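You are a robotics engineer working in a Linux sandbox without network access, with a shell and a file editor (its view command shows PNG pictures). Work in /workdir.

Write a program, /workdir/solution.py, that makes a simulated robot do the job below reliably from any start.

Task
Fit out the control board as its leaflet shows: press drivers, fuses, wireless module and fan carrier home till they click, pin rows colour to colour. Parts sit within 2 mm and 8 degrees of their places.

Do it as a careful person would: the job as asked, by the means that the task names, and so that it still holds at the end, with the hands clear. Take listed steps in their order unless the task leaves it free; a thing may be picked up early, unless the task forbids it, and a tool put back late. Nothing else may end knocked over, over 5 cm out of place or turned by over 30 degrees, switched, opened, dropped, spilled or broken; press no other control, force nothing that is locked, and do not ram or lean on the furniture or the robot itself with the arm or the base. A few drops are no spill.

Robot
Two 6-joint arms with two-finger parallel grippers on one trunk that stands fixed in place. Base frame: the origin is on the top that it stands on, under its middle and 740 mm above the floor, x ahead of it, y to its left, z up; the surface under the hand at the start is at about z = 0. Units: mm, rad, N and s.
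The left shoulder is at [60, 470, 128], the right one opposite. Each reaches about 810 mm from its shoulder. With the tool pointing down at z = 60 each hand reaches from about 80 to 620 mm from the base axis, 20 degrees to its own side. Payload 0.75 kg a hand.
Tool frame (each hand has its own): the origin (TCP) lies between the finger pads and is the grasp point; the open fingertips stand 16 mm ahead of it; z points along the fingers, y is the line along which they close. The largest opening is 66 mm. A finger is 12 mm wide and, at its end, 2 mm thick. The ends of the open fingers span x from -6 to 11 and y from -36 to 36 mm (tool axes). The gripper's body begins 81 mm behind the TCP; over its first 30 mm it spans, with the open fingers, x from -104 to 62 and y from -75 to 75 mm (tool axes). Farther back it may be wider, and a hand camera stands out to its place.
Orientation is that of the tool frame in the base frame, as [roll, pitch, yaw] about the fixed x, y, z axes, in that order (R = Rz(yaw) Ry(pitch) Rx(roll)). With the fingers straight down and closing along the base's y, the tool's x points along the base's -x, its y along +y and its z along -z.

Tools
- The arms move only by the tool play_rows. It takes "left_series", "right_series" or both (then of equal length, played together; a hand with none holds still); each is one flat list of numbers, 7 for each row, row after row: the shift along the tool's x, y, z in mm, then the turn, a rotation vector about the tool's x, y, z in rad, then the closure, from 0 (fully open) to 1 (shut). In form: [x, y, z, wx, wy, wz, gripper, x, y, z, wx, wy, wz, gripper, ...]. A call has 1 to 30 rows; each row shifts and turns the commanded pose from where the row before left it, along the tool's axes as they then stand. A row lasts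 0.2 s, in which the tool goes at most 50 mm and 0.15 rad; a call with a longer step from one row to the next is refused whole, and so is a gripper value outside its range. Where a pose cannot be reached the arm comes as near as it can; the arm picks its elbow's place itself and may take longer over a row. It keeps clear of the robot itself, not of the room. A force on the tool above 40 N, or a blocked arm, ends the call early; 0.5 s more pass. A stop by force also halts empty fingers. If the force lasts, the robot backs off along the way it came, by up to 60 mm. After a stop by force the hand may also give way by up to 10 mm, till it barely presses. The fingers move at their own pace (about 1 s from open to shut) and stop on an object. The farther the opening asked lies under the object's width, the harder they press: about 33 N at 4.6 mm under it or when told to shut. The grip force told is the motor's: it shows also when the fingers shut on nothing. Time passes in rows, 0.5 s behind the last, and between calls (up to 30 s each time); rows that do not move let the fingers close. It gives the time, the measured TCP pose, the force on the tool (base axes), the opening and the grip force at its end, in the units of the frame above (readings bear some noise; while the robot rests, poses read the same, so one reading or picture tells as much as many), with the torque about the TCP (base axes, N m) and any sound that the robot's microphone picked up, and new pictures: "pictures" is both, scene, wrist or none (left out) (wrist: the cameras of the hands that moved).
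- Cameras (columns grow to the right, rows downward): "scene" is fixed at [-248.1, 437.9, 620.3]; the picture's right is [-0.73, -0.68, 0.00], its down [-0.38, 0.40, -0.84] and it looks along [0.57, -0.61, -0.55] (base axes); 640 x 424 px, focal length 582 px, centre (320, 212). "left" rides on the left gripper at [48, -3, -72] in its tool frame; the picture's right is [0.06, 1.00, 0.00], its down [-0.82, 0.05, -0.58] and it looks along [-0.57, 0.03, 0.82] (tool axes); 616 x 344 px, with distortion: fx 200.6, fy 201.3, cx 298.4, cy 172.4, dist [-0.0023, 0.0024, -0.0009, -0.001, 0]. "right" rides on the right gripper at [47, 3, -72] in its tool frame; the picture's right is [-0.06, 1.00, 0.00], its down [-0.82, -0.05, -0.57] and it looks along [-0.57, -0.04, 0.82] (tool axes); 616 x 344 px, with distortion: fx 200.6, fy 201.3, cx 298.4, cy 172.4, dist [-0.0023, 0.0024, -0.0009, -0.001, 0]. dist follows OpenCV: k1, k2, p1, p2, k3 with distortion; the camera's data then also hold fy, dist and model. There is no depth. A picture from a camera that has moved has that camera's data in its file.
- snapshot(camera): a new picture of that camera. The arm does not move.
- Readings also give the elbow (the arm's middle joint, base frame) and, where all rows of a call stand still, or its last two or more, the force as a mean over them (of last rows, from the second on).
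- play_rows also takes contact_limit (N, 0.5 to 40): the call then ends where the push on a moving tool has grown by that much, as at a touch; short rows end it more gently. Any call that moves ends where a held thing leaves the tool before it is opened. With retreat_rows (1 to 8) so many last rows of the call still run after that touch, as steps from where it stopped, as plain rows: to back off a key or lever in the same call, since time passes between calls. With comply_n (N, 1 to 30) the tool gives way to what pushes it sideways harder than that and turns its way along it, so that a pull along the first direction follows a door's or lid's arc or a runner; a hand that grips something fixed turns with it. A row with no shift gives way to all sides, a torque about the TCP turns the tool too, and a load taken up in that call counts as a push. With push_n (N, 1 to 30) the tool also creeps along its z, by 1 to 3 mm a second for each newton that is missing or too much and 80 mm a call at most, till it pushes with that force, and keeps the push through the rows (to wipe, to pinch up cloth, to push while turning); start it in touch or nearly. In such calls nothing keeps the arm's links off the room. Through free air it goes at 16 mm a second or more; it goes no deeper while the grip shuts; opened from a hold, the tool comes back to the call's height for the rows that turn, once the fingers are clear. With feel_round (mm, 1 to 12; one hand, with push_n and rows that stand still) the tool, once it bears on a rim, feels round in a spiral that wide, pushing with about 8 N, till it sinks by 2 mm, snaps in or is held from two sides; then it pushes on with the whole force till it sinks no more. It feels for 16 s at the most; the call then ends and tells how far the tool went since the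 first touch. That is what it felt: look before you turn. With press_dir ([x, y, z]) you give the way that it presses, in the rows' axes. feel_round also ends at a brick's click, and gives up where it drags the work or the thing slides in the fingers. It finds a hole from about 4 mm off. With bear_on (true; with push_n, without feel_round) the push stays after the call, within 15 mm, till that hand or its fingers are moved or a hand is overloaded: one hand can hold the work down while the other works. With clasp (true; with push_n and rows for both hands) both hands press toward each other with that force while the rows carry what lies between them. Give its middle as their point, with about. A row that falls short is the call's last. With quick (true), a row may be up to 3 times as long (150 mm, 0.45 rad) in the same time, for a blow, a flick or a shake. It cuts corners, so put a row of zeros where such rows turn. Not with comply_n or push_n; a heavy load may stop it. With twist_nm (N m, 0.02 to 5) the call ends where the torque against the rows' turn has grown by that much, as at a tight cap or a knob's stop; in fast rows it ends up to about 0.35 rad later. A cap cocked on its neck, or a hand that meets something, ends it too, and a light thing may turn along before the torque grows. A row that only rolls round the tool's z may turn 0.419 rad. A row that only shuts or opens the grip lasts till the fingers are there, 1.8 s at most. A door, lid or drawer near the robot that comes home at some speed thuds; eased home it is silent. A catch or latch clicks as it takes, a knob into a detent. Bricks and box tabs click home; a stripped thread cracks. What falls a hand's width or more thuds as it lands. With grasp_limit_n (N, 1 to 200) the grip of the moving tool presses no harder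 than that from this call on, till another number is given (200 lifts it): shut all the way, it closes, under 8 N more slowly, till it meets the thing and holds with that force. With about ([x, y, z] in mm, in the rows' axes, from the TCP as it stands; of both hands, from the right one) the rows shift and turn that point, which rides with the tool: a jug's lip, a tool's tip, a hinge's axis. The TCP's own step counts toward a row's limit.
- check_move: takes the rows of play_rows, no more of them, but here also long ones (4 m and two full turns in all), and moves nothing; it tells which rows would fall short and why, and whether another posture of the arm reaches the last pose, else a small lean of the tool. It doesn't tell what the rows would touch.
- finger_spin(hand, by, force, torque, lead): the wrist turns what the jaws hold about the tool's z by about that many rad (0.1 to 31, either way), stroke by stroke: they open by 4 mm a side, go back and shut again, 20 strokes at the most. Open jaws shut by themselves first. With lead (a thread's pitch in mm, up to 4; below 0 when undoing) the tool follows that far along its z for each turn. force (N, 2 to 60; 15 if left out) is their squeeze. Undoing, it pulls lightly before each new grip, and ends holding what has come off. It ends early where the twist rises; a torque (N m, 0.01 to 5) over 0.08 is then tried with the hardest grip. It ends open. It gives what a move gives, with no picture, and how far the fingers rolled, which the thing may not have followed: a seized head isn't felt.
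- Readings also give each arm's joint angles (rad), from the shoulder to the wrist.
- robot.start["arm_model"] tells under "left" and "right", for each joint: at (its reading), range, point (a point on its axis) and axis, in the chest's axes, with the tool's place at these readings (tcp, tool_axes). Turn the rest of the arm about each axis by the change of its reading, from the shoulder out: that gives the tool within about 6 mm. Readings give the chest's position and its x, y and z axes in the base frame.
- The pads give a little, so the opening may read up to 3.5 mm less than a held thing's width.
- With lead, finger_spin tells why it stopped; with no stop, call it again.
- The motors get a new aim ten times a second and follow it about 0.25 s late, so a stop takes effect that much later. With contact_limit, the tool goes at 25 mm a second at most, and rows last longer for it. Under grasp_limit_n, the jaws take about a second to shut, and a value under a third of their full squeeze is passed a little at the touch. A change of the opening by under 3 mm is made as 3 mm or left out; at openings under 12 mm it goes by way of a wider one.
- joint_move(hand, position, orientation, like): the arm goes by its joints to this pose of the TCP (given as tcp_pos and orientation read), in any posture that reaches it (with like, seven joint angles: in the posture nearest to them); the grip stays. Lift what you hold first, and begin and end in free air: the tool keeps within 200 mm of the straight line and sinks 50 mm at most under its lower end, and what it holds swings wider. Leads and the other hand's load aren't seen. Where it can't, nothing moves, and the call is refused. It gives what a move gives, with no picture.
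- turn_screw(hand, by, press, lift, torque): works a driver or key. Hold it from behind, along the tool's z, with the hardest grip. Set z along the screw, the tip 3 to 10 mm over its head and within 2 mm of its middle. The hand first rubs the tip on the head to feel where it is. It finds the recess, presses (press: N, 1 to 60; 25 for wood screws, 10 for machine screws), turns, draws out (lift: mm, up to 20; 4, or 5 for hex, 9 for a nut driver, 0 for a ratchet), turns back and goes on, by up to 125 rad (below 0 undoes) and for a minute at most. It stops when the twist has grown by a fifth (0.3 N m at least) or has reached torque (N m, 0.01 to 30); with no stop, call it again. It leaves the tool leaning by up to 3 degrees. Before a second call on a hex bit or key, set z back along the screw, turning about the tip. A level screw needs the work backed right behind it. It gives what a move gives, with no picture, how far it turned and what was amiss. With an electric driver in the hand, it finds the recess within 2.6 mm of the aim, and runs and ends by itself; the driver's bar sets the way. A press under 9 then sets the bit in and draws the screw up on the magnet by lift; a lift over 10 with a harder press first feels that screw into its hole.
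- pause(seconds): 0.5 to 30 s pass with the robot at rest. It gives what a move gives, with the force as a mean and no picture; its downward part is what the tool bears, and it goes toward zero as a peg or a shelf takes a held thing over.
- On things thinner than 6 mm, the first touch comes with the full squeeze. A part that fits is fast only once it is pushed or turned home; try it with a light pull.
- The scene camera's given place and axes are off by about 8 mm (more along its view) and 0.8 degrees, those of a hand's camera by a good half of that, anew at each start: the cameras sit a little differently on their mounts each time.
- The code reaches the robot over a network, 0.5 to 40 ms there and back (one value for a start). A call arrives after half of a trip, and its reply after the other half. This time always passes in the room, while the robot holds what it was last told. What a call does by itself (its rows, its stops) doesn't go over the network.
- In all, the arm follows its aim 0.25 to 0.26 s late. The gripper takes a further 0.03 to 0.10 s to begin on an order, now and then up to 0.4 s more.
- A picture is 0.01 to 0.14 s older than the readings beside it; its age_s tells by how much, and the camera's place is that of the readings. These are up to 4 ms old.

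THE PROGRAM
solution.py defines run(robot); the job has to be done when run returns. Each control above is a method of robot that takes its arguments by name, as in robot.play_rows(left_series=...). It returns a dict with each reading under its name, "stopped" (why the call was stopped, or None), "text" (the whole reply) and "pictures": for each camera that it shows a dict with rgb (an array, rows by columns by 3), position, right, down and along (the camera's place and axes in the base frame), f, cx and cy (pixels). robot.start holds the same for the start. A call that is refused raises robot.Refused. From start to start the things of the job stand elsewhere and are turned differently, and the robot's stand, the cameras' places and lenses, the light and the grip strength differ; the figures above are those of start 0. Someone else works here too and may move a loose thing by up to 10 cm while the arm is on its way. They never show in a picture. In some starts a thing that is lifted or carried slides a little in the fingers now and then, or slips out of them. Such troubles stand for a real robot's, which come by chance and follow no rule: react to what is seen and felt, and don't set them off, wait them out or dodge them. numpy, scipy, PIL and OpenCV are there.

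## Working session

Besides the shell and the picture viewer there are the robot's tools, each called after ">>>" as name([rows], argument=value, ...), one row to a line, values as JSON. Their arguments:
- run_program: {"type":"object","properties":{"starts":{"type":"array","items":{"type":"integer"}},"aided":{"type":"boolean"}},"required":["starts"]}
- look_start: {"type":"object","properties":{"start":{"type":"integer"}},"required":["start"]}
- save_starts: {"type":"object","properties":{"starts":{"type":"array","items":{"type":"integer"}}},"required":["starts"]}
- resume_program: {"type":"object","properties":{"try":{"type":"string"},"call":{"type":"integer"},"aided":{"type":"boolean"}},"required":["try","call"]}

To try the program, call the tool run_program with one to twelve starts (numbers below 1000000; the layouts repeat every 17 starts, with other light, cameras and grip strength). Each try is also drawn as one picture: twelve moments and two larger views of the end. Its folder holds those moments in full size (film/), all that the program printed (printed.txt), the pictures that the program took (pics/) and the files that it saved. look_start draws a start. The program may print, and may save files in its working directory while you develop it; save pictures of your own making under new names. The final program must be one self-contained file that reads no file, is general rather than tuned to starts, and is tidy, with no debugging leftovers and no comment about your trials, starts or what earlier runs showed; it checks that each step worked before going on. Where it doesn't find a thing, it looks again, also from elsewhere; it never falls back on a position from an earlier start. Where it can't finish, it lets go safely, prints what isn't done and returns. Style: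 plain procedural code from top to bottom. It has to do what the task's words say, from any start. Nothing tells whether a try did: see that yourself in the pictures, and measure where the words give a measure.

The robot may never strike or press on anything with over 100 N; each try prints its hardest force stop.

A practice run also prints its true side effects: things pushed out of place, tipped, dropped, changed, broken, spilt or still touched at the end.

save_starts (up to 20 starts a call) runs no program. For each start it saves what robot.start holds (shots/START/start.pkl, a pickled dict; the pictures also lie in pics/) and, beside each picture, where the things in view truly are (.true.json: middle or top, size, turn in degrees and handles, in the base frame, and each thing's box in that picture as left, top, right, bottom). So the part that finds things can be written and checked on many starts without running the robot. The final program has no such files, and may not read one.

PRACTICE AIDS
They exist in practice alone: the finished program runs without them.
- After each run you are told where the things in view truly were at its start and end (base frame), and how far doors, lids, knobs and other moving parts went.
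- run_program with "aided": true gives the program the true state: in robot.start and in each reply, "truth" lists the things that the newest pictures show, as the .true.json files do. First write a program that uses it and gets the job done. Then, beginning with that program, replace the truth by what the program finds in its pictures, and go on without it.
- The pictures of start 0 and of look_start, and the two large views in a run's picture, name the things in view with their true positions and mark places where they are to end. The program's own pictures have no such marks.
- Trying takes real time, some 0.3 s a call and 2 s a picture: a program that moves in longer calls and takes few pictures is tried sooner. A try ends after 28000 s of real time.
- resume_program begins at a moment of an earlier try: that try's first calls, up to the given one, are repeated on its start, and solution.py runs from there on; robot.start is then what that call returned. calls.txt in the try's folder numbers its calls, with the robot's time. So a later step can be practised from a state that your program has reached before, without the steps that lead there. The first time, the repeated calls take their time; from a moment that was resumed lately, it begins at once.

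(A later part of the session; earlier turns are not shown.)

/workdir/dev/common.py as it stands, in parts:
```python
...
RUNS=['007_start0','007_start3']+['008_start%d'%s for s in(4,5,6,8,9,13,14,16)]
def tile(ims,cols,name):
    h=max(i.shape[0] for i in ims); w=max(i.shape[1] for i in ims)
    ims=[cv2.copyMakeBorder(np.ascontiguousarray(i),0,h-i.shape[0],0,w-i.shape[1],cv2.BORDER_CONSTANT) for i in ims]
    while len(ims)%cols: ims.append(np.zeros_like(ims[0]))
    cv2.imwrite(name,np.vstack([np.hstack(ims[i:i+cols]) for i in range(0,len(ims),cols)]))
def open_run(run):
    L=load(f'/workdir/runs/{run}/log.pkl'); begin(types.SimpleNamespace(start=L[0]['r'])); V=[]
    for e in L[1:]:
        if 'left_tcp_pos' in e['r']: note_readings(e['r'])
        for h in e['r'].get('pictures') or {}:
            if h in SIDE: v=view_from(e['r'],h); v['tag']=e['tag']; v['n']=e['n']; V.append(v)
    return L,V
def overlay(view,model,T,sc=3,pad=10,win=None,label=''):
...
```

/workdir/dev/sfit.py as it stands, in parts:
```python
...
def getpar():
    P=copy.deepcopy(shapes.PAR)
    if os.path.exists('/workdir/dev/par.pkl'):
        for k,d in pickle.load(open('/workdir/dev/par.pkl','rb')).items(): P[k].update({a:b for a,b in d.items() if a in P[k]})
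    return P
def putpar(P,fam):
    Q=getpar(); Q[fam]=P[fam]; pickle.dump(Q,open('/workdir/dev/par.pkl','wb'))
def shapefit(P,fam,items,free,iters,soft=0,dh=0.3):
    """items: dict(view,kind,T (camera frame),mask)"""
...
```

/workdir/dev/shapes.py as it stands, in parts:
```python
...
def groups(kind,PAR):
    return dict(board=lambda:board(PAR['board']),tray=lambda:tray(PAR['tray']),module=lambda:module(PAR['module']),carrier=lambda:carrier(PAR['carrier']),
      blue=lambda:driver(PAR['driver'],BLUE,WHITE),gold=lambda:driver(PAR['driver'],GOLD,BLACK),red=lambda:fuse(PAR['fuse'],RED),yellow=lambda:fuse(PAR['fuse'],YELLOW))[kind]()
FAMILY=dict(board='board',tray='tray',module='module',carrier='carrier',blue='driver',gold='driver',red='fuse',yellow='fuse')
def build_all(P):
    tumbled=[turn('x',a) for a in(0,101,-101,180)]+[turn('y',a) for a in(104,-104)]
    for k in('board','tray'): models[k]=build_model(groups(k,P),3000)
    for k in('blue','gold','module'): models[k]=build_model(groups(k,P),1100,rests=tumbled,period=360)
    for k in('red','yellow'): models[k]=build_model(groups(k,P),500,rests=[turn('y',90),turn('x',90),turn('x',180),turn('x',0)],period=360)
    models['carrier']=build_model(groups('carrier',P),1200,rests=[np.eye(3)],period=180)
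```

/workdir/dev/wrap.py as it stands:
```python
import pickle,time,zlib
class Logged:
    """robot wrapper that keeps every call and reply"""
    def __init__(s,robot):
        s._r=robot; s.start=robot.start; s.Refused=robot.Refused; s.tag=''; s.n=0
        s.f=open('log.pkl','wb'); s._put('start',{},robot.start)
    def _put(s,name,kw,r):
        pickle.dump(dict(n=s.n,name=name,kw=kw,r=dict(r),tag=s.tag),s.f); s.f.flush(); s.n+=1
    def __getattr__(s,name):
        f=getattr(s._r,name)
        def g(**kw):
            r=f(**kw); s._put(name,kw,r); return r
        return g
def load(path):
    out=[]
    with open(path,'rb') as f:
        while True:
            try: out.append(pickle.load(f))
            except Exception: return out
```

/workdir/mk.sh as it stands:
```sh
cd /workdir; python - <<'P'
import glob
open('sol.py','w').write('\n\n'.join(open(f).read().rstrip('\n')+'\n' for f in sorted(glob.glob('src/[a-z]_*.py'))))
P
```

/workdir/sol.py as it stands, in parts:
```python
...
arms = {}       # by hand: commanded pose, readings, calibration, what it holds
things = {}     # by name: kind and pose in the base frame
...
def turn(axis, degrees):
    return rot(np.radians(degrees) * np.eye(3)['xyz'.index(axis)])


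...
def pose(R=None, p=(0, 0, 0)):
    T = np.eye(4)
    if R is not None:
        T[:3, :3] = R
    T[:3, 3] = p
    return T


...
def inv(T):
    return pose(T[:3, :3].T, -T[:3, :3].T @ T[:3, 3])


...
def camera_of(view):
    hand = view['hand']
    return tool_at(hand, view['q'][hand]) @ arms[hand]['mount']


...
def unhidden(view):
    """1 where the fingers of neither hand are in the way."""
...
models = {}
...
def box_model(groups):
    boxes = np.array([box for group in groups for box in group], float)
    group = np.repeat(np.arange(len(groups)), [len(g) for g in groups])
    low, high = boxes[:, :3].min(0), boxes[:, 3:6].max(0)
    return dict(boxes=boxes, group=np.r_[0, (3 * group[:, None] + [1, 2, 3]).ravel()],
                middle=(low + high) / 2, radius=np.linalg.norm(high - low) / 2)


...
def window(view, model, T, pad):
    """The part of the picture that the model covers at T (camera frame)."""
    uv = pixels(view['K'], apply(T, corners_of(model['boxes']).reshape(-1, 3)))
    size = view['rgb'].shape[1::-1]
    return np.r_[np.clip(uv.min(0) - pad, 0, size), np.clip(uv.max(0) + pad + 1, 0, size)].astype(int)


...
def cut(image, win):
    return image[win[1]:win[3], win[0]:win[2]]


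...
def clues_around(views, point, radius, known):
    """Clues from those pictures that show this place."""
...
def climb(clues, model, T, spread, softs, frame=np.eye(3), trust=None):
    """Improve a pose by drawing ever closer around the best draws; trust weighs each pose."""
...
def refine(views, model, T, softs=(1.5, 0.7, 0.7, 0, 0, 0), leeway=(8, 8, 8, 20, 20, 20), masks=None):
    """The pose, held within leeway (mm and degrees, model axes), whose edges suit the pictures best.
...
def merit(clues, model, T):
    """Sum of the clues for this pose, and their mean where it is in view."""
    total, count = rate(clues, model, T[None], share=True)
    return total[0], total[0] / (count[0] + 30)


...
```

View /workdir/start0/pics/000_scene.png

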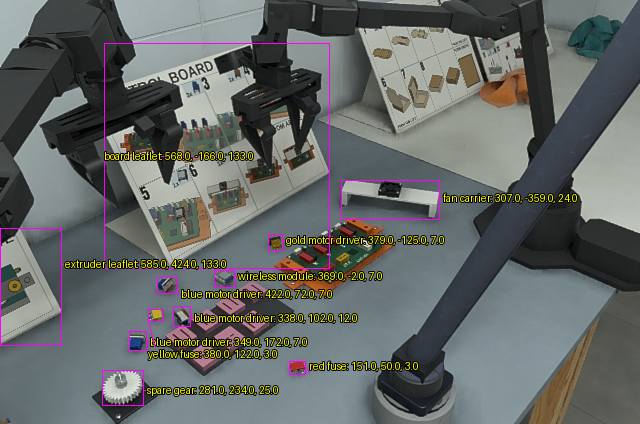

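```bash
cd /workdir && ls shots | tr '\n' ' '; python - <<'P'
import json,glob,pickle
t=json.load(open('shots/0/pics/'+[f for f in __import__('os').listdir('shots/0/pics') if 'scene' in f and 'true' in f][0]))
t=t['things'] if isinstance(t,dict) else t
for x in t: print(x)
for s in range(17):
    out=[]
    seen={}
    for f in glob.glob(f'shots/{s}/pics/*true.json'):
        t=json.load(open(f)); t=t['things'] if isinstance(t,dict) else t
        for x in t: seen[(x['name'],tuple(x['centre']))]=x
    for (n,c),x in sorted(seen.items()):
        if 'leaflet' in n and 'board' not in n: continue
        out.append('%s(%d,%d,%d t%s y%d)'%(''.join(w[0] for w in n.split()),*c,x.get('tilt'),x['yaw']))
    print(s,' '.join(out))
P
```

```text
0 1 10 11 12 13 14 15 16 2 3 4 5 6 7 8 9 {'name': 'blue motor driver', 'centre': [349.0, 172.0, 7.0], 'size': [15.0, 20.0, 23.0], 'yaw': 131.0, 'tilt': 101, 'foot_top_z': [-2.0, 17.0], 'box': [129, 331, 146, 350]}
{'name': 'blue motor driver', 'centre': [338.0, 102.0, 12.0], 'size': [15.0, 20.0, 23.0], 'yaw': 83.0, 'tilt': 180, 'foot_top_z': [0.0, 23.0], 'box': [173, 306, 190, 326]}
{'name': 'blue motor driver', 'centre': [422.0, 72.0, 7.0], 'size': [15.0, 20.0, 23.0], 'yaw': 20.0, 'tilt': 101, 'foot_top_z': [-2.0, 17.0], 'box': [157, 277, 177, 293]}
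{'name': 'gold motor driver', 'centre': [379.0, -125.0, 7.0], 'size': [15.0, 20.0, 23.0], 'yaw': 155.0, 'tilt': 101, 'foot_top_z': [-2.0, 17.0], 'box': [268, 234, 282, 250]}
{'name': 'red fuse', 'centre': [151.0, 50.0, 3.0], 'size': [19.0, 5.0, 19.0], 'yaw': 58.0, 'tilt': 90, 'foot_top_z': [0.0, 5.0], 'box': [289, 361, 305, 374]}
{'name': 'yellow fuse', 'centre': [380.0, 122.0, 3.0], 'size': [19.0, 5.0, 19.0], 'yaw': -27.0, 'tilt': 90, 'foot_top_z': [0.0, 5.0], 'box': [148, 309, 162, 321]}
{'name': 'wireless module', 'centre': [369.0, -2.0, 7.0], 'size': [20.0, 25.0, 14.0], 'yaw': -88.0, 'tilt': 0, 'foot_top_z': [0.0, 15.0], 'box': [214, 270, 234, 287]}
{'name': 'fan carrier', 'centre': [307.0, -359.0, 24.0], 'size': [180.0, 44.0, 48.0], 'yaw': 28.0, 'tilt': 0, 'foot_top_z': [0.0, 48.0], 'box': [341, 180, 439, 219]}
{'name': 'spare gear', 'centre': [281.0, 234.0, 25.0], 'size': [48.0, 47.0, 38.0], 'yaw': -90.0, 'tilt': 0, 'foot_top_z': [6.0, 44.0], 'box': [102, 370, 143, 405]}
{'name': 'board leaflet', 'centre': [568.0, -166.0, 133.0], 'size': [420.0, 193.0, 265.0], 'yaw': -87.0, 'tilt': 0, 'foot_top_z': [0.0, 265.0], 'box': [104, 43, 329, 268]}
{'name': 'cover nut', 'centre': [281.0, 379.0, 97.0], 'size': [22.0, 22.0, 14.0], 'yaw': -90.0, 'tilt': 0, 'foot_top_z': [90.0, 104.0]}
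{'name': 'extruder cover', 'centre': [281.0, 424.0, 85.0], 'size': [112.0, 32.0, 10.0], 'yaw': -90.0, 'tilt': 0, 'foot_top_z': [80.0, 90.0]}
{'name': 'stripped gear', 'centre': [281.0, 413.0, 68.0], 'size': [48.0, 47.0, 38.0], 'yaw': -84.0, 'tilt': 0, 'foot_top_z': [49.0, 87.0]}
{'name': 'extruder leaflet', 'centre': [585.0, 424.0, 133.0], 'size': [420.0, 193.0, 265.0], 'yaw': -90.0, 'tilt': 0, 'foot_top_z': [0.0, 265.0], 'box': [0, 228, 61, 345]}
0 bmd(338,102,12 t180 y83) bmd(349,172,7 t101 y131) bmd(422,72,7 t101 y20) bl(568,-166,133 t0 y-87) cn(281,379,97 t0 y-90) ec(281,424,85 t0 y-90) fc(307,-359,24 t0 y28) gmd(379,-125,7 t101 y155) rf(151,50,3 t90 y58) sg(281,234,25 t0 y-90) sg(281,413,68 t0 y-84) wm(369,-2,7 t0 y-88) yf(380,122,3 t90 y-27)
1 bmd(153,74,7 t101 y-175) bmd(175,-58,7 t101 y-100) bmd(376,-240,7 t101 y-145) bl(547,-138,133 t0 y-99) cn(281,379,97 t0 y-90) cn(281,469,97 t0 y-90) ec(281,424,85 t0 y-90) fc(143,-232,24 t0 y-48) gmd(369,-97,7 t101 y141) rf(388,113,3 t90 y90) sg(281,234,25 t0 y-90) sg(281,413,68 t0 y-84) wm(201,28,7 t0 y84) yf(431,187,3 t90 y172)
2 bmd(190,152,7 t101 y27) bmd(252,-21,7 t101 y129) bmd(438,159,7 t101 y-90) bl(615,-104,133 t0 y-94) cn(331,429,97 t0 y-90) cn(331,519,97 t0 y-90) ec(331,474,85 t0 y-90) fc(386,-299,24 t0 y-124) gmd(438,-160,7 t101 y92) rf(465,-89,3 t90 y-102) sg(331,284,25 t0 y-90) sg(331,463,68 t0 y-84) wm(430,102,7 t0 y124) yf(200,-75,3 t90 y-41)
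3 bmd(152,54,7 t101 y-49) bmd(411,101,7 t101 y135) bmd(413,16,7 t101 y66) bl(570,-143,133 t0 y-88) fc(387,-164,24 t0 y-73) gmd(137,-88,7 t101 y76) rf(206,170,3 t90 y74) sg(281,234,25 t0 y-90) sg(281,413,68 t0 y-84) wm(336,10,11 t18 y126) yf(311,-69,9 t180 y42)
4 bmd(211,-82,7 t101 y-87) bmd(224,124,7 t101 y-169) bmd(301,-241,10 t102 y-63) bl(601,-43,133 t0 y-93) cn(331,428,97 t0 y-90) cn(331,518,97 t0 y-90) ec(331,474,85 t0 y-90) fc(158,-245,24 t0 y113) gmd(420,-204,7 t101 y97) rf(391,-65,4 t98 y91) sg(331,284,25 t0 y-90) sg(331,463,68 t0 y-84) wm(431,216,7 t0 y-149) yf(383,-8,3 t90 y-173)
5 bmd(173,37,7 t101 y-46) bmd(234,-213,11 t101 y134) bmd(350,-179,7 t101 y-157) bl(546,-166,133 t0 y-84) fc(290,-353,24 t0 y30) gmd(350,-24,7 t101 y121) rf(397,-123,3 t90 y-89) sg(281,284,25 t0 y-90) wm(392,210,7 t0 y-77) yf(154,-166,3 t90 y91)
6 bmd(195,-98,7 t101 y139) bmd(251,3,7 t101 y-107) bmd(449,103,7 t101 y-29) bl(620,-166,133 t0 y-92) cn(331,518,97 t0 y-90) ec(331,474,85 t0 y-90) fc(270,-272,24 t0 y-27) gmd(425,-14,7 t101 y-63) rf(277,92,4 t97 y-104) sg(331,284,25 t0 y-90) sg(331,463,68 t0 y-84) wm(432,-144,7 t0 y-171) yf(471,56,3 t90 y70)
7 bmd(242,-64,7 t101 y18) bmd(338,7,7 t101 y152) bmd(556,102,7 t101 y-119) bl(614,-158,133 t0 y-87) cn(331,429,97 t0 y-90) ec(331,474,85 t0 y-90) fc(171,-46,24 t0 y86) gmd(456,108,7 t101 y-19) rf(226,-15,3 t90 y170) sg(331,284,25 t0 y-90) sg(331,463,68 t0 y-84) wm(461,-135,7 t0 y-12) yf(209,185,3 t90 y-82)
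8 bmd(175,244,7 t101 y86) bmd(310,-17,8 t107 y-179) bmd(312,40,11 t101 y-56) bl(635,-106,133 t0 y-90) cn(331,429,97 t0 y-90) ec(331,474,85 t0 y-90) fc(388,-323,24 t0 y-167) gmd(425,66,7 t101 y-135) rf(164,-58,3 t90 y-139) sg(331,284,25 t0 y-90) sg(331,463,68 t0 y-84) wm(202,-102,7 t0 y-11) yf(396,-92,5 t90 y2)
9 bmd(162,20,7 t101 y158) bmd(191,-95,7 t101 y8) bmd(421,214,7 t101 y64) bl(544,-203,133 t0 y-97) cn(331,428,97 t0 y-90) cn(331,518,97 t0 y-90) ec(331,474,85 t0 y-90) fc(221,-325,24 t0 y-36) gmd(293,17,10 t118 y-127) rf(116,74,3 t90 y73) sg(331,284,25 t0 y-90) sg(331,463,68 t0 y-84) wm(474,88,7 t0 y94) yf(217,25,3 t90 y-131)
10 bmd(175,-140,7 t101 y-111) bmd(442,-158,7 t101 y15) bmd(459,51,7 t101 y95) bl(594,-47,133 t0 y-88) fc(322,-360,24 t0 y-167) gmd(151,-20,7 t101 y-89) rf(242,-54,3 t90 y-49) sg(331,284,25 t0 y-90) wm(424,-41,7 t0 y65) yf(236,6,3 t90 y95)
11 bmd(179,-75,7 t101 y-132) bmd(219,91,7 t101 y28) bmd(241,4,7 t101 y14) bl(608,-204,133 t0 y-89) fc(431,-228,24 t0 y-113) gmd(431,132,7 t101 y-57) rf(399,9,3 t90 y-154) sg(331,284,25 t0 y-90) wm(238,-42,7 t0 y130) yf(506,82,3 t90 y108)
12 bmd(378,-46,7 t101 y168) bmd(451,173,7 t101 y-91) bmd(471,-138,7 t101 y65) bl(615,-245,133 t0 y-87) cn(331,379,97 t0 y-90) ec(331,424,85 t0 y-90) fc(202,-187,24 t0 y-60) gmd(264,34,7 t101 y134) rf(224,93,3 t90 y-46) sg(331,234,25 t0 y-90) sg(331,413,68 t0 y-84) wm(435,-226,7 t0 y77) yf(499,107,3 t90 y-137)
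13 bmd(99,72,7 t101 y105) bmd(260,31,7 t101 y168) bmd(435,-229,7 t101 y-29) bl(593,-142,133 t0 y-92) cn(331,428,97 t0 y-90) ec(331,474,85 t0 y-90) fc(285,-318,24 t0 y17) gmd(259,251,7 t101 y-169) rf(438,8,3 t90 y-72) sg(331,284,25 t0 y-90) sg(331,463,68 t0 y-84) wm(390,186,9 t13 y-108) yf(219,-123,3 t90 y118)
14 bmd(266,-71,11 t101 y80) bmd(372,-233,7 t101 y102) bmd(404,-138,7 t101 y44) bl(557,-237,133 t0 y-84) fc(333,-482,24 t0 y-91) gmd(286,-35,17 t13 y-39) rf(149,-277,3 t90 y-147) sg(281,184,25 t0 y-90) wm(117,-219,7 t0 y51) yf(379,21,3 t90 y-108)
15 bmd(155,74,7 t101 y-69) bmd(241,-211,7 t101 y-163) bmd(325,212,7 t101 y-155) bl(598,-66,133 t0 y-89) cn(331,429,97 t0 y-90) cn(331,519,97 t0 y-90) ec(331,474,85 t0 y-90) fc(296,-374,24 t0 y-99) gmd(425,5,7 t101 y-113) rf(426,139,3 t90 y119) sg(331,284,25 t0 y-90) sg(331,463,68 t0 y-84) wm(418,-170,7 t0 y-43) yf(243,151,3 t90 y-150)
16 bmd(38,129,7 t101 y55) bmd(197,53,7 t101 y-159) bmd(395,241,7 t101 y172) bl(534,-212,133 t0 y-90) cn(281,468,97 t0 y-90) ec(281,424,85 t0 y-90) fc(292,-217,24 t0 y-19) gmd(449,182,7 t101 y177) rf(359,-32,3 t90 y31) sg(281,234,25 t0 y-90) sg(281,413,68 t0 y-84) wm(379,-116,7 t0 y-30) yf(368,74,3 t90 y-116)
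```

```bash
cd /workdir/dev && sh ../mk.sh && time python t5.py all 007_start0 007_start3 008_start4 008_start5 008_start6 008_start8 008_start9 008_start13 008_start14 008_start16 2>&1 | cut -c1-110
```

```text
3.8199403285980225 {'board': 1425, 'tray': 2202, 'blue': 575, 'gold': 575, 'module': 723, 'red': 491, 'yellow'
start0 0 blue d [ 1.46 -1.89  1.62] tilt 102/101 yaw 41/131 q 0.55 h 0.4 0.3s
start0 1 blue d [ 1.77 -1.89  0.03] tilt 178/180 yaw -7/83 q 0.51 h 0.3 0.3s
start0 2 blue d [ 1.82 -1.37  2.34] tilt 100/101 yaw -69/20 q 0.56 h 1.5 0.3s
start0 3 gold d [ 1.93 -2.29 -0.83] tilt 98/101 yaw 67/155 q 0.63 h -1.8 0.2s
start0 4 red d [ 1.56 -3.3  -1.59] tilt 87/90 yaw -33/58 q 0.70 h -1.2 0.2s
start0 5 yellow d [ 2.6  -1.03 -0.02] tilt 91/90 yaw 14/-27 q 0.60 h 0.3 0.2s
start0 6 module d [ 2.56 -1.27  0.97] tilt 2/0 yaw 2/-88 q 0.32 h 0.2 0.2s
start3 0 blue d [-7.49 -1.01  0.53] tilt 101/101 yaw -23/66 q 0.49 h -0.6 0.3s
start3 1 blue d [-7.82 -0.27  0.27] tilt 102/101 yaw -139/-49 q 0.49 h -1.1 0.3s
start3 2 blue d [-7.41  0.64 -0.4 ] tilt 102/101 yaw 44/135 q 0.49 h -1.6 0.3s
start3 3 gold d [-8.73  0.99 -0.49] tilt 100/101 yaw -14/76 q 0.55 h -1.4 0.3s
start3 4 red d [-7.53 -0.14 -0.83] tilt 89/90 yaw -53/74 q 0.63 h -0.5 0.2s
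start3 5 yellow d [-6.98 -1.14  0.32] tilt 72/180 yaw 111/42 q 0.47 h 4.5 0.1s
start3 6 module d [-8.09  0.4   0.82] tilt 16/18 yaw -145/126 q 0.28 h 1.5 0.3s
start4 0 blue d [-3.65 -1.01  0.42] tilt 98/101 yaw 102/-169 q 0.58 h -0.4 0.2s
start4 1 blue d [-3.07 -2.03 -0.09] tilt 103/101 yaw -177/-87 q 0.51 h -1.5 0.3s
start4 2 blue d [-3.04 -2.27  3.65] tilt 97/102 yaw -159/-63 q 0.36 h 3.7 0.3s
start4 3 gold d [-1.78 -2.63  2.3 ] tilt 101/101 yaw 5/97 q 0.27 h 1.2 0.3s
start4 4 red d [-2.96 -1.48 -0.98] tilt 97/98 yaw -170/91 q 0.67 h -0.9 0.2s
start4 5 yellow d [-3.67 -0.71  0.26] tilt 88/90 yaw -84/-173 q 0.59 h 0.6 0.2s
start4 6 module d [-4.42  0.51  1.38] tilt 2/0 yaw -59/-149 q 0.12 h 0.7 0.3s
start5 0 blue d [2.4  2.43 0.84] tilt 100/101 yaw 115/-157 q 0.61 h -0.3 0.2s
start5 1 blue d [-0.68  0.81 -2.14] tilt 101/101 yaw -136/-46 q 0.42 h -3.3 0.2s
start5 2 blue d [2.75 1.63 0.8 ] tilt 102/101 yaw 44/134 q 0.40 h -0.2 0.3s
start5 3 gold d [0.83 2.85 0.78] tilt 100/101 yaw 31/121 q 0.57 h -0.3 0.3s
start5 4 red d [ 1.61  3.06 -0.09] tilt 90/90 yaw -111/-89 q 0.73 h 0.3 0.2s
start5 5 yellow d [ 1.68 -0.68 -3.49] tilt 89/90 yaw -25/91 q 0.55 h -3.2 0.1s
start5 6 module d [-2.13  3.54  1.83] tilt 1/0 yaw 14/-77 q 0.25 h 1.3 0.3s
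start6 0 blue d [-4.11  0.41  1.72] tilt 105/101 yaw 163/-107 q 0.42 h -0.0 0.3s
start6 1 blue d [-1.83 -0.84  4.47] tilt 101/101 yaw 154/139 q -0.18 h 1.3 0.3s
start6 2 blue d [-6.27  0.83 -0.28] tilt 101/101 yaw -118/-29 q 0.59 h -1.5 0.3s
start6 3 gold d [-4.75  1.1   0.63] tilt 103/101 yaw -153/-63 q 0.48 h -0.8 0.3s
start6 4 red d [-6.03  1.11 -1.34] tilt 94/97 yaw -9/-104 q 0.70 h -2.1 0.2s
start6 6 module d [-3.59  0.22 -1.11] tilt 3/0 yaw -81/-171 q 0.16 h -1.9 0.3s
start8 0 blue d [-6.89 -3.89  1.71] tilt 101/101 yaw -147/-56 q 0.60 h -0.4 0.3s
start8 1 blue d [-5.69 -2.61  0.02] tilt 101/101 yaw -5/86 q 0.58 h -1.1 0.3s
start8 2 blue d [-7.24 -3.82  0.29] tilt 110/107 yaw 92/-179 q 0.38 h -1.3 0.2s
start8 3 gold d [-6.84 -4.53  0.91] tilt 103/101 yaw 135/-135 q 0.48 h -0.5 0.3s
start8 4 red d [-9.17 -3.14 -2.59] tilt 85/90 yaw 154/-139 q 0.67 h -2.7 0.2s
start8 5 yellow d [-8.61 -4.33  0.06] tilt 89/90 yaw -172/2 q 0.62 h 0.5 0.2s
start8 6 module d [-9.67 -2.9  -1.36] tilt 103/0 yaw -61/-11 q 0.06 h -8.9 0.3s
start9 0 blue d [5.19 0.77 2.63] tilt 99/101 yaw -27/64 q 0.49 h 1.8 0.3s
start9 1 blue d [4.46 0.55 0.89] tilt 100/101 yaw -82/8 q 0.51 h -0.3 0.3s
start9 2 blue d [4.95 0.73 0.39] tilt 101/101 yaw 68/158 q 0.46 h -0.7 0.3s
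start9 3 gold d [5.54 0.94 0.26] tilt 120/118 yaw 143/-127 q 0.41 h -0.7 0.3s
start9 5 yellow d [5.4 0.1 0.2] tilt 93/90 yaw -1/-131 q 0.61 h -0.2 0.2s
start13 1 blue d [ 1.6  -1.42  0.78] tilt 101/101 yaw 78/168 q 0.66 h -0.3 0.3s
start13 2 blue d [ 1.99  0.4  -0.31] tilt 101/101 yaw -118/-29 q 0.46 h -1.5 0.3s
start13 3 gold d [-1.75  0.03  2.51] tilt 101/101 yaw 101/-169 q 0.56 h 1.3 0.3s
start13 4 red d [ 2.6   0.79 -1.34] tilt 90/90 yaw -60/-72 q 0.72 h -1.1 0.1s
start13 5 yellow d [ 1.31  0.68 -2.43] tilt 87/90 yaw 39/118 q 0.53 h -2.1 0.2s
start13 6 module d [-0.4   0.15  1.15] tilt 14/13 yaw -18/-108 q 0.28 h 0.5 0.3s
start14 0 blue d [-0.73 -2.94  0.25] tilt 102/101 yaw -11/80 q 0.53 h -2.0 0.3s
start14 1 blue d [-1.95 -4.26  0.93] tilt 102/101 yaw -46/44 q 0.35 h -0.4 0.1s
start14 2 blue d [-2.38 -3.01  2.22] tilt 103/101 yaw -170/102 q 0.33 h 0.8 0.3s
start14 3 gold d [ 0.15 -6.98 -8.03] tilt 18/13 yaw 52/-39 q 0.25 h -10.1 0.2s
start14 4 red d [-2.32 -2.08 -3.44] tilt 81/90 yaw 103/-147 q 0.69 h -3.9 0.2s
start14 5 yellow d [-0.45 -3.6  -0.16] tilt 90/90 yaw 147/-108 q 0.46 h 0.3 0.2s
start14 6 module d [-4.89 -3.27  0.5 ] tilt 114/0 yaw -114/51 q -0.03 h -6.5 0.3s
start16 1 blue d [0.39 0.82 1.88] tilt 103/101 yaw 81/172 q 0.43 h 0.4 0.2s
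start16 2 blue d [ 0.6   0.05 -0.43] tilt 102/101 yaw 112/-159 q 0.56 h -1.8 0.2s
start16 3 gold d [ 1.   -0.26  1.73] tilt 102/101 yaw 88/177 q 0.31 h 0.2 0.2s
start16 4 red d [-0.31  1.03 -0.69] tilt 86/90 yaw -65/31 q 0.61 h -0.4 0.2s
start16 5 yellow d [ 1.05  0.27 -1.29] tilt 83/90 yaw 149/-116 q 0.54 h -1.2 0.2s
start16 6 module d [0.09 0.61 0.63] tilt 2/0 yaw 60/-30 q 0.20 h 0.0 0.3s
real	0m22.703s
user	0m22.683s
sys	0m0.309s
```

```bash
cd /workdir/dev && cat > t6.py <<'E'
from common import *
from sfit import *
P=getpar(); items=pickle.load(open('items_all.pkl','rb'))
fam=sys.argv[1]; fixed=dict(driver=('row','l','pitch'),module=('row','l','pitch'),fuse=('w','sd'))[fam]
its=[i for i in items if shapes.FAMILY[i['kind']]==fam and i['q']>dict(driver=0.4,module=0.15,fuse=0.5)[fam] and i['T'][2,3]<170 and min(i['view']['rgb'].shape[:2])>50]
print(len(its)); free=[k for k in P[fam] if k not in fixed]
shapefit(P,fam,its,free,6,0,0.25); putpar(P,fam)
its.sort(key=lambda i:i['rms'])
ims=[]
for i in its[::max(1,len(its)//10)][:10]:
    m=box_model(shapes.groups(i['kind'],P)); w=window(i['view'],m,i['T'],4)
    ims.append(overlay(i['view'],m,i['T'],5,4)); ims.append(np.ascontiguousarray(cv2.resize(np.ascontiguousarray(cut(i['view']['rgb'],w)[::-1,::-1,::-1]),None,fx=5,fy=5,interpolation=cv2.INTER_CUBIC)))
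tile(ims[0::2]+ims[1::2],len(ims)//2,f'/workdir/v/{fam}.png')
E
python t6.py driver; python t6.py module; python t6.py fuse
```

```text
60
0 rms 5.54 maxd 0.42 sl; 1 rms 5.48 maxd 0.27 sl; 2 rms 5.35 maxd 0.14 sl; 3 rms 5.33 maxd 0.17 cl; 4 rms 5.33 maxd 0.23 cl; 5 rms 5.35 maxd 0.21 cl; 
 {'row': 12.7, 'h': 2.27, 't': 1.6, 'l': 20.3, 'w': 15.46, 'hw': 2.42, 'sx': -0.08, 'sl': 14.91, 'sw': 11.33, 's0': 5.06, 's1': 16.9, 'fp': 2.22, 'fw': 1.5, 'f0': 6.87, 'pitch': 2.54, 'pw': 1.18, 'pin': 6.08, 'cl': 9.14}
11
0 rms 4.96 maxd 1.0 aw; 1 rms 4.74 maxd 0.96 aw; 2 rms 4.69 maxd 0.14 al; 3 rms 4.67 maxd 0.11 tz; 4 rms 4.66 maxd 0.06 aw; 5 rms 4.66 maxd 0.11 tz; 
 {'row': 17.8, 'h': 2.96, 't': 1.56, 'l': 25.4, 'w': 20.11, 'hw': 2.06, 'tr': 8.93, 'tw': 2.32, 'tz': 5.03, 'sx': -3.2, 'sl': 16.07, 'sw': 13.62, 's1': 8.41, 'ax': 9.12, 'al': 5.49, 'aw': 13.95, 'pitch': 2.54, 'pw': 0.59, 'pin': 5.86}
30
0 rms 4.75 maxd 0.22 bl; 1 rms 4.67 maxd 0.1 bt; 2 rms 4.61 maxd 0.06 t; 3 rms 4.59 maxd 0.15 bt; 4 rms 4.6 maxd 0.08 bt; 5 rms 4.6 maxd 0.12 bt; 
 {'t': 4.67, 'w': 19.0, 'h': 12.01, 'sd': 4.6, 'bt': 1.35, 'bw': 5.51, 'bl': 6.11}
```

```bash
cd /workdir && python -c "
import cv2,numpy as np
ims=[cv2.imread(f'v/{k}.png') for k in ('driver','module')]
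ims=[cv2.resize(i,(1900,int(i.shape[0]*1900/i.shape[1])),interpolation=cv2.INTER_AREA) for i in ims]
cv2.imwrite('v/a.png',np.vstack(ims))"
```

```text
(no output)
```

View /workdir/v/a.png

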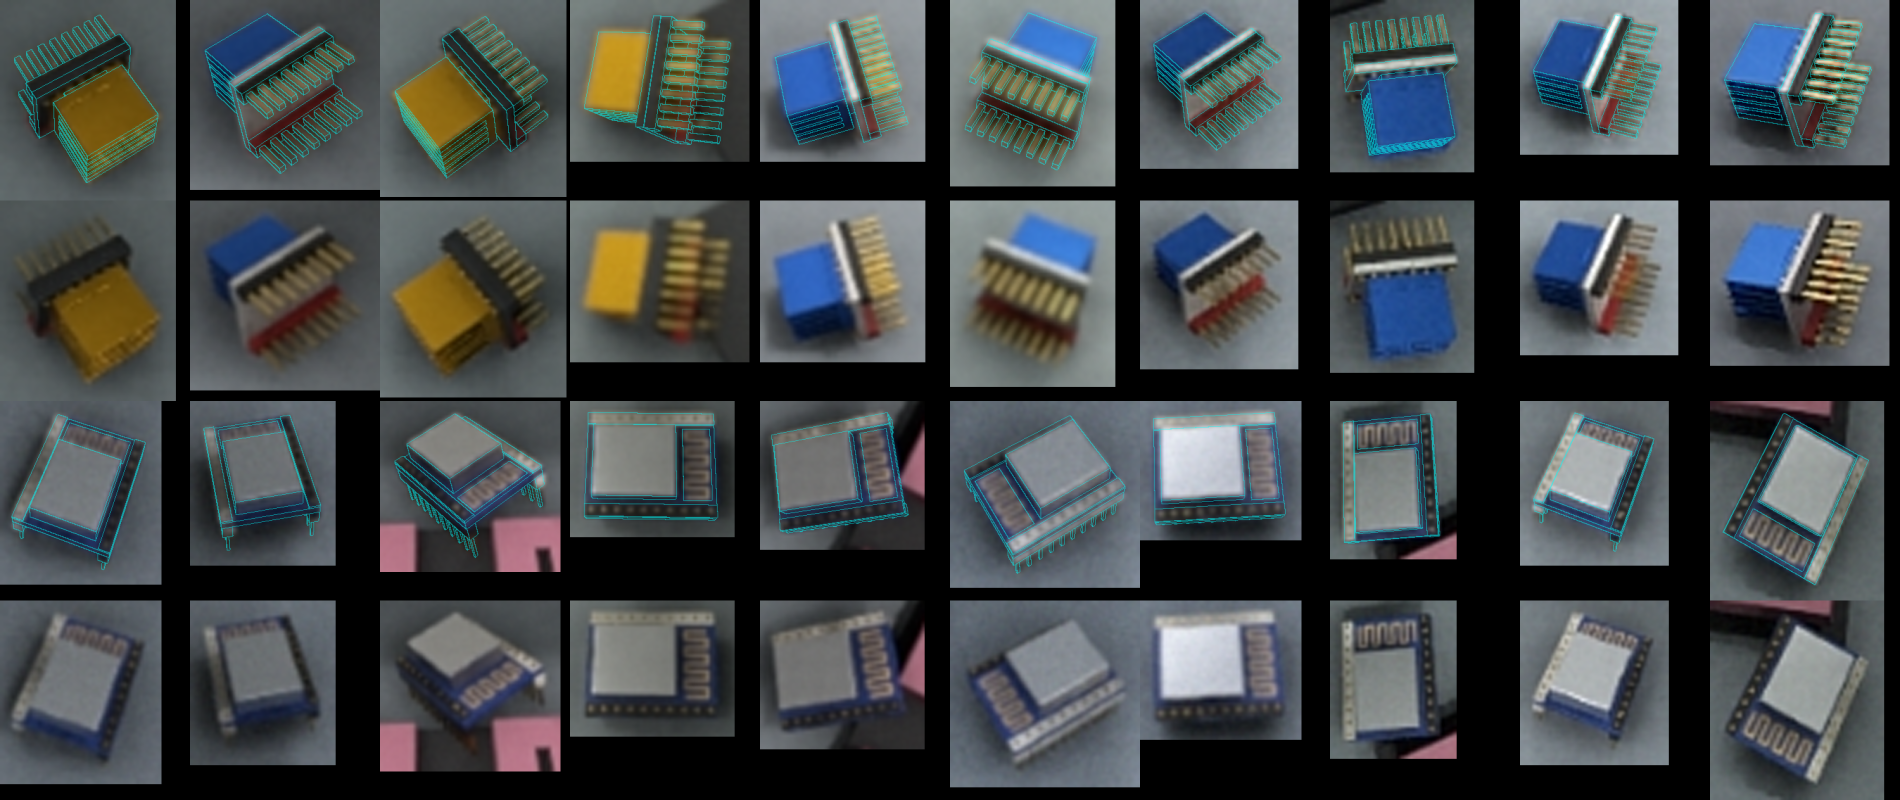

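```bash
cd /workdir/dev && cat > t7.py <<'E'
from common import *
import shapes
from sfit import *
P=getpar(); shapes.build_all(P); m=models['carrier']; ims=[]; items=[]
for run in RUNS:
    L,V=open_run(run); a,th,s=pickle.load(open(f'/workdir/dev/cal_{run}.pkl','rb')); arms.update(a); things.update(th); del s
    x=[x for x in L[0]['r']['truth'] if 'carrier' in x['name']][0]; del L
    T0=pose(turn('z',x['yaw']-90),[*x['centre'][:2],6])
    for v in [v for v in V if v['tag']=='carrier']:
        cl=clues_around([v],T0[:3,3],130,['board','tray'])
        T=climb(cl,m,T0,[6,6,2,1,1,3],[3,3,2,2,1.1,1.1,0]); T=refine([v],m,T); q=merit(cl,m,T)[1]
        print(run,T[:3,3]-T0[:3,3],'%.2f'%q); Tc=inv(camera_of(v))@T
        items.append(dict(view=v,kind='carrier',T=Tc,mask=unhidden(v),q=q))
pickle.dump(items,open('items_car.pkl','wb'))
tile([overlay(i['view'],m,i['T'],2,8)[:330,:470] for i in items[::2][:12]],4,'/workdir/v/a.png')
E
python t7.py
```

```text
007_start0 [ 0.27 -1.55 -0.49] 0.67
007_start0 [ 0.39 -1.07 -0.6 ] 0.51
007_start0 [ 1.77 -2.32 -1.49] 0.76
007_start3 [-7.54 -1.53  0.13] 0.67
007_start3 [-8.12 -1.17 -0.82] 0.77
007_start3 [-7.09 -1.22 -0.45] 0.78
008_start4 [-2.83 -1.31  0.31] 0.52
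008_start4 [-3.39 -2.64  0.31] 0.47
008_start4 [-4.75 -2.24 -0.8 ] 0.42
008_start5 [4.07 3.42 0.77] 0.66
008_start5 [4.67 1.78 0.31] 0.56
008_start5 [5.01 2.48 0.75] 0.76
008_start6 [-2.93 -0.99 -0.  ] 0.71
008_start6 [-2.46  0.36 -0.37] 0.73
008_start6 [-3.01 -1.34  0.1 ] 0.78
008_start8 [-10.95  -3.82   0.5 ] 0.55
008_start8 [-10.66  -3.77  -0.1 ] 0.69
008_start8 [-11.1   -2.48  -0.51] 0.63
008_start9 [ 5.2  -1.23  0.82] 0.56
008_start9 [ 6.85 -0.74  1.69] 0.54
008_start9 [ 5.68 -0.86  1.85] 0.59
008_start13 [ 2.32 -0.02  0.21] 0.56
008_start13 [ 1.68  1.34 -0.3 ] 0.52
008_start13 [ 3.16 -0.48 -0.71] 0.61
008_start14 [-5.76 -2.91 -0.1 ] 0.68
008_start14 [-7.86 -2.05  0.26] 0.61
008_start14 [-6.22 -2.39  0.37] 0.67
008_start16 [-0.15  0.51  0.95] 0.55
008_start16 [-0.16  0.23  0.96] 0.54
008_start16 [-0.6   0.47  0.57] 0.61
```

View /workdir/v/a.png

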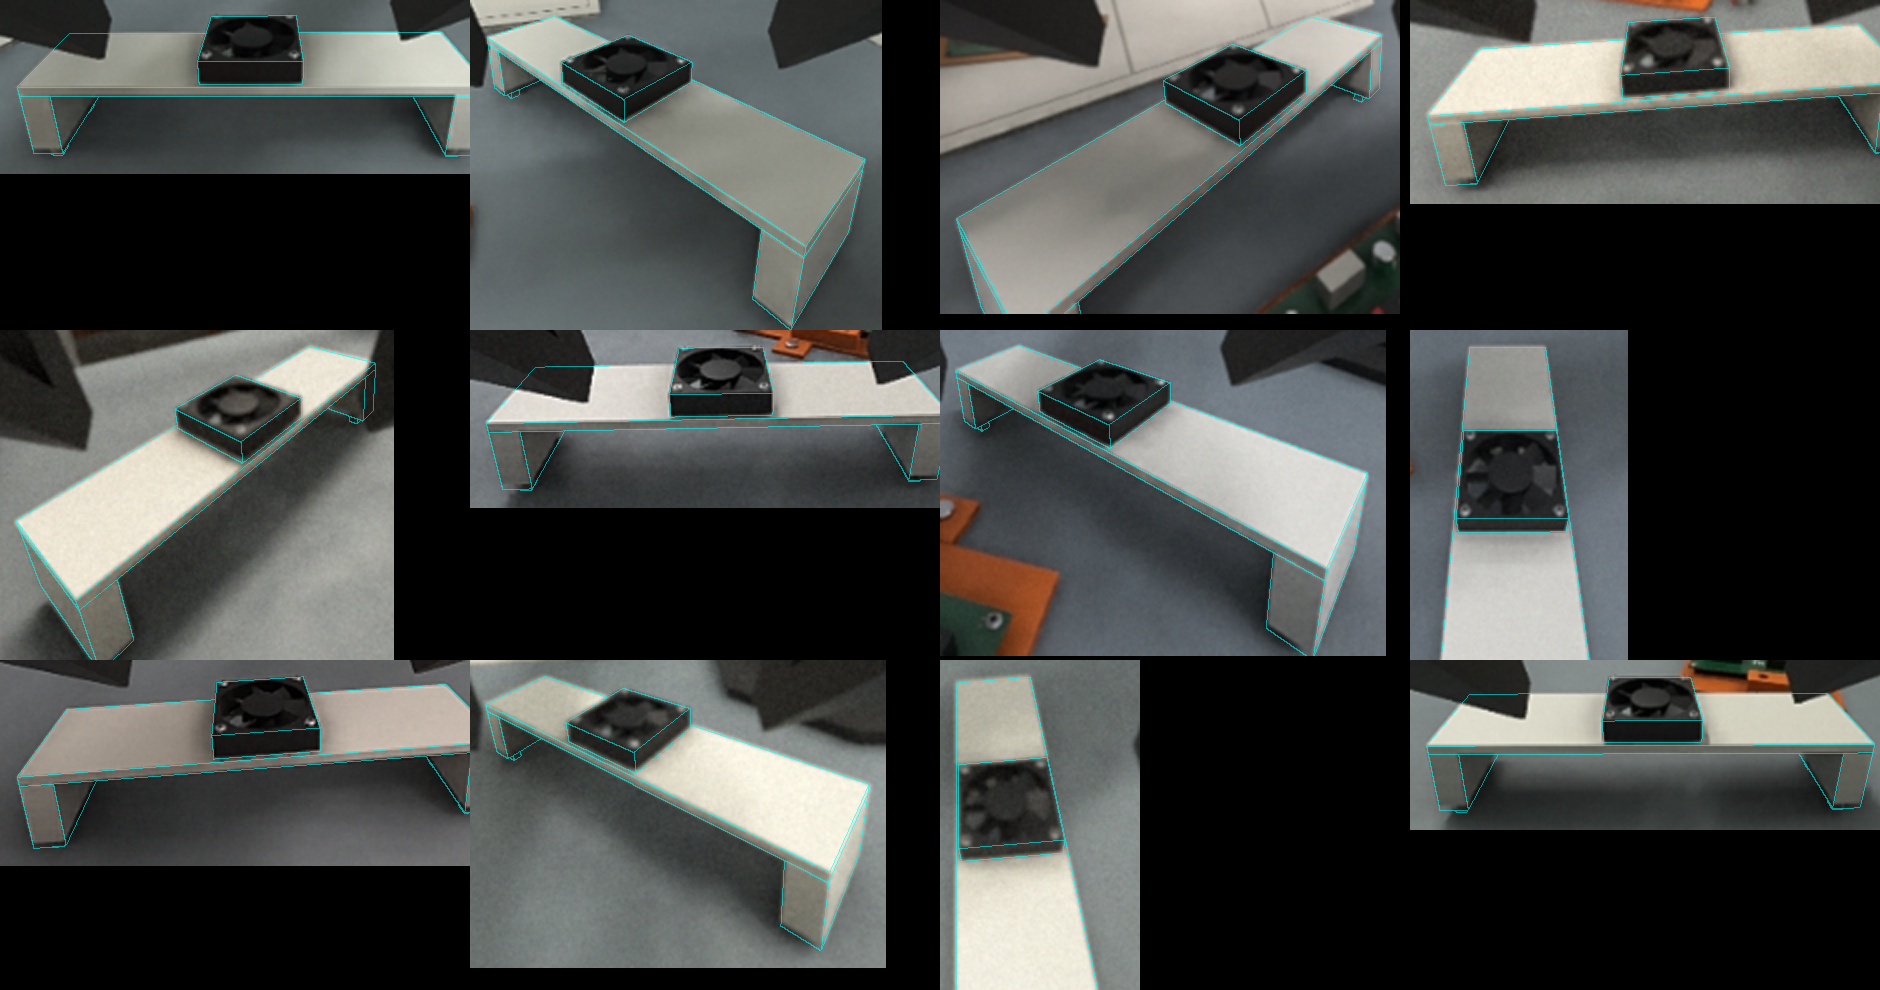

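```bash
cd /workdir/dev && cat > t8.py <<'E'
from common import *
from sfit import *
P=getpar(); its=[i for i in pickle.load(open('items_car.pkl','rb')) if i['q']>0.55]
a,th,s=pickle.load(open(f'/workdir/dev/cal_007_start0.pkl','rb')); arms.update(a)
shapefit(P,'carrier',its,[k for k in P['carrier'] if k not in('w',)],5,0,0.3); putpar(P,'carrier')
E
python t8.py
```

```text
0 rms 4.99 maxd 0.5 pl; 1 rms 4.93 maxd 0.55 pl; 2 rms 4.91 maxd 0.56 pl; 3 rms 4.91 maxd 0.52 py; 4 rms 4.9 maxd 0.25 px; 
 {'l': 43.72, 'w': 180.0, 'z0': 28.1, 'z1': 31.92, 'ly': 84.22, 'll': 42.53, 'lw': 11.84, 'fs': 39.73, 'fz': 41.38, 'px': 15.2, 'py': 84.96, 'ps': 4.24, 'pl': 4.15}
```

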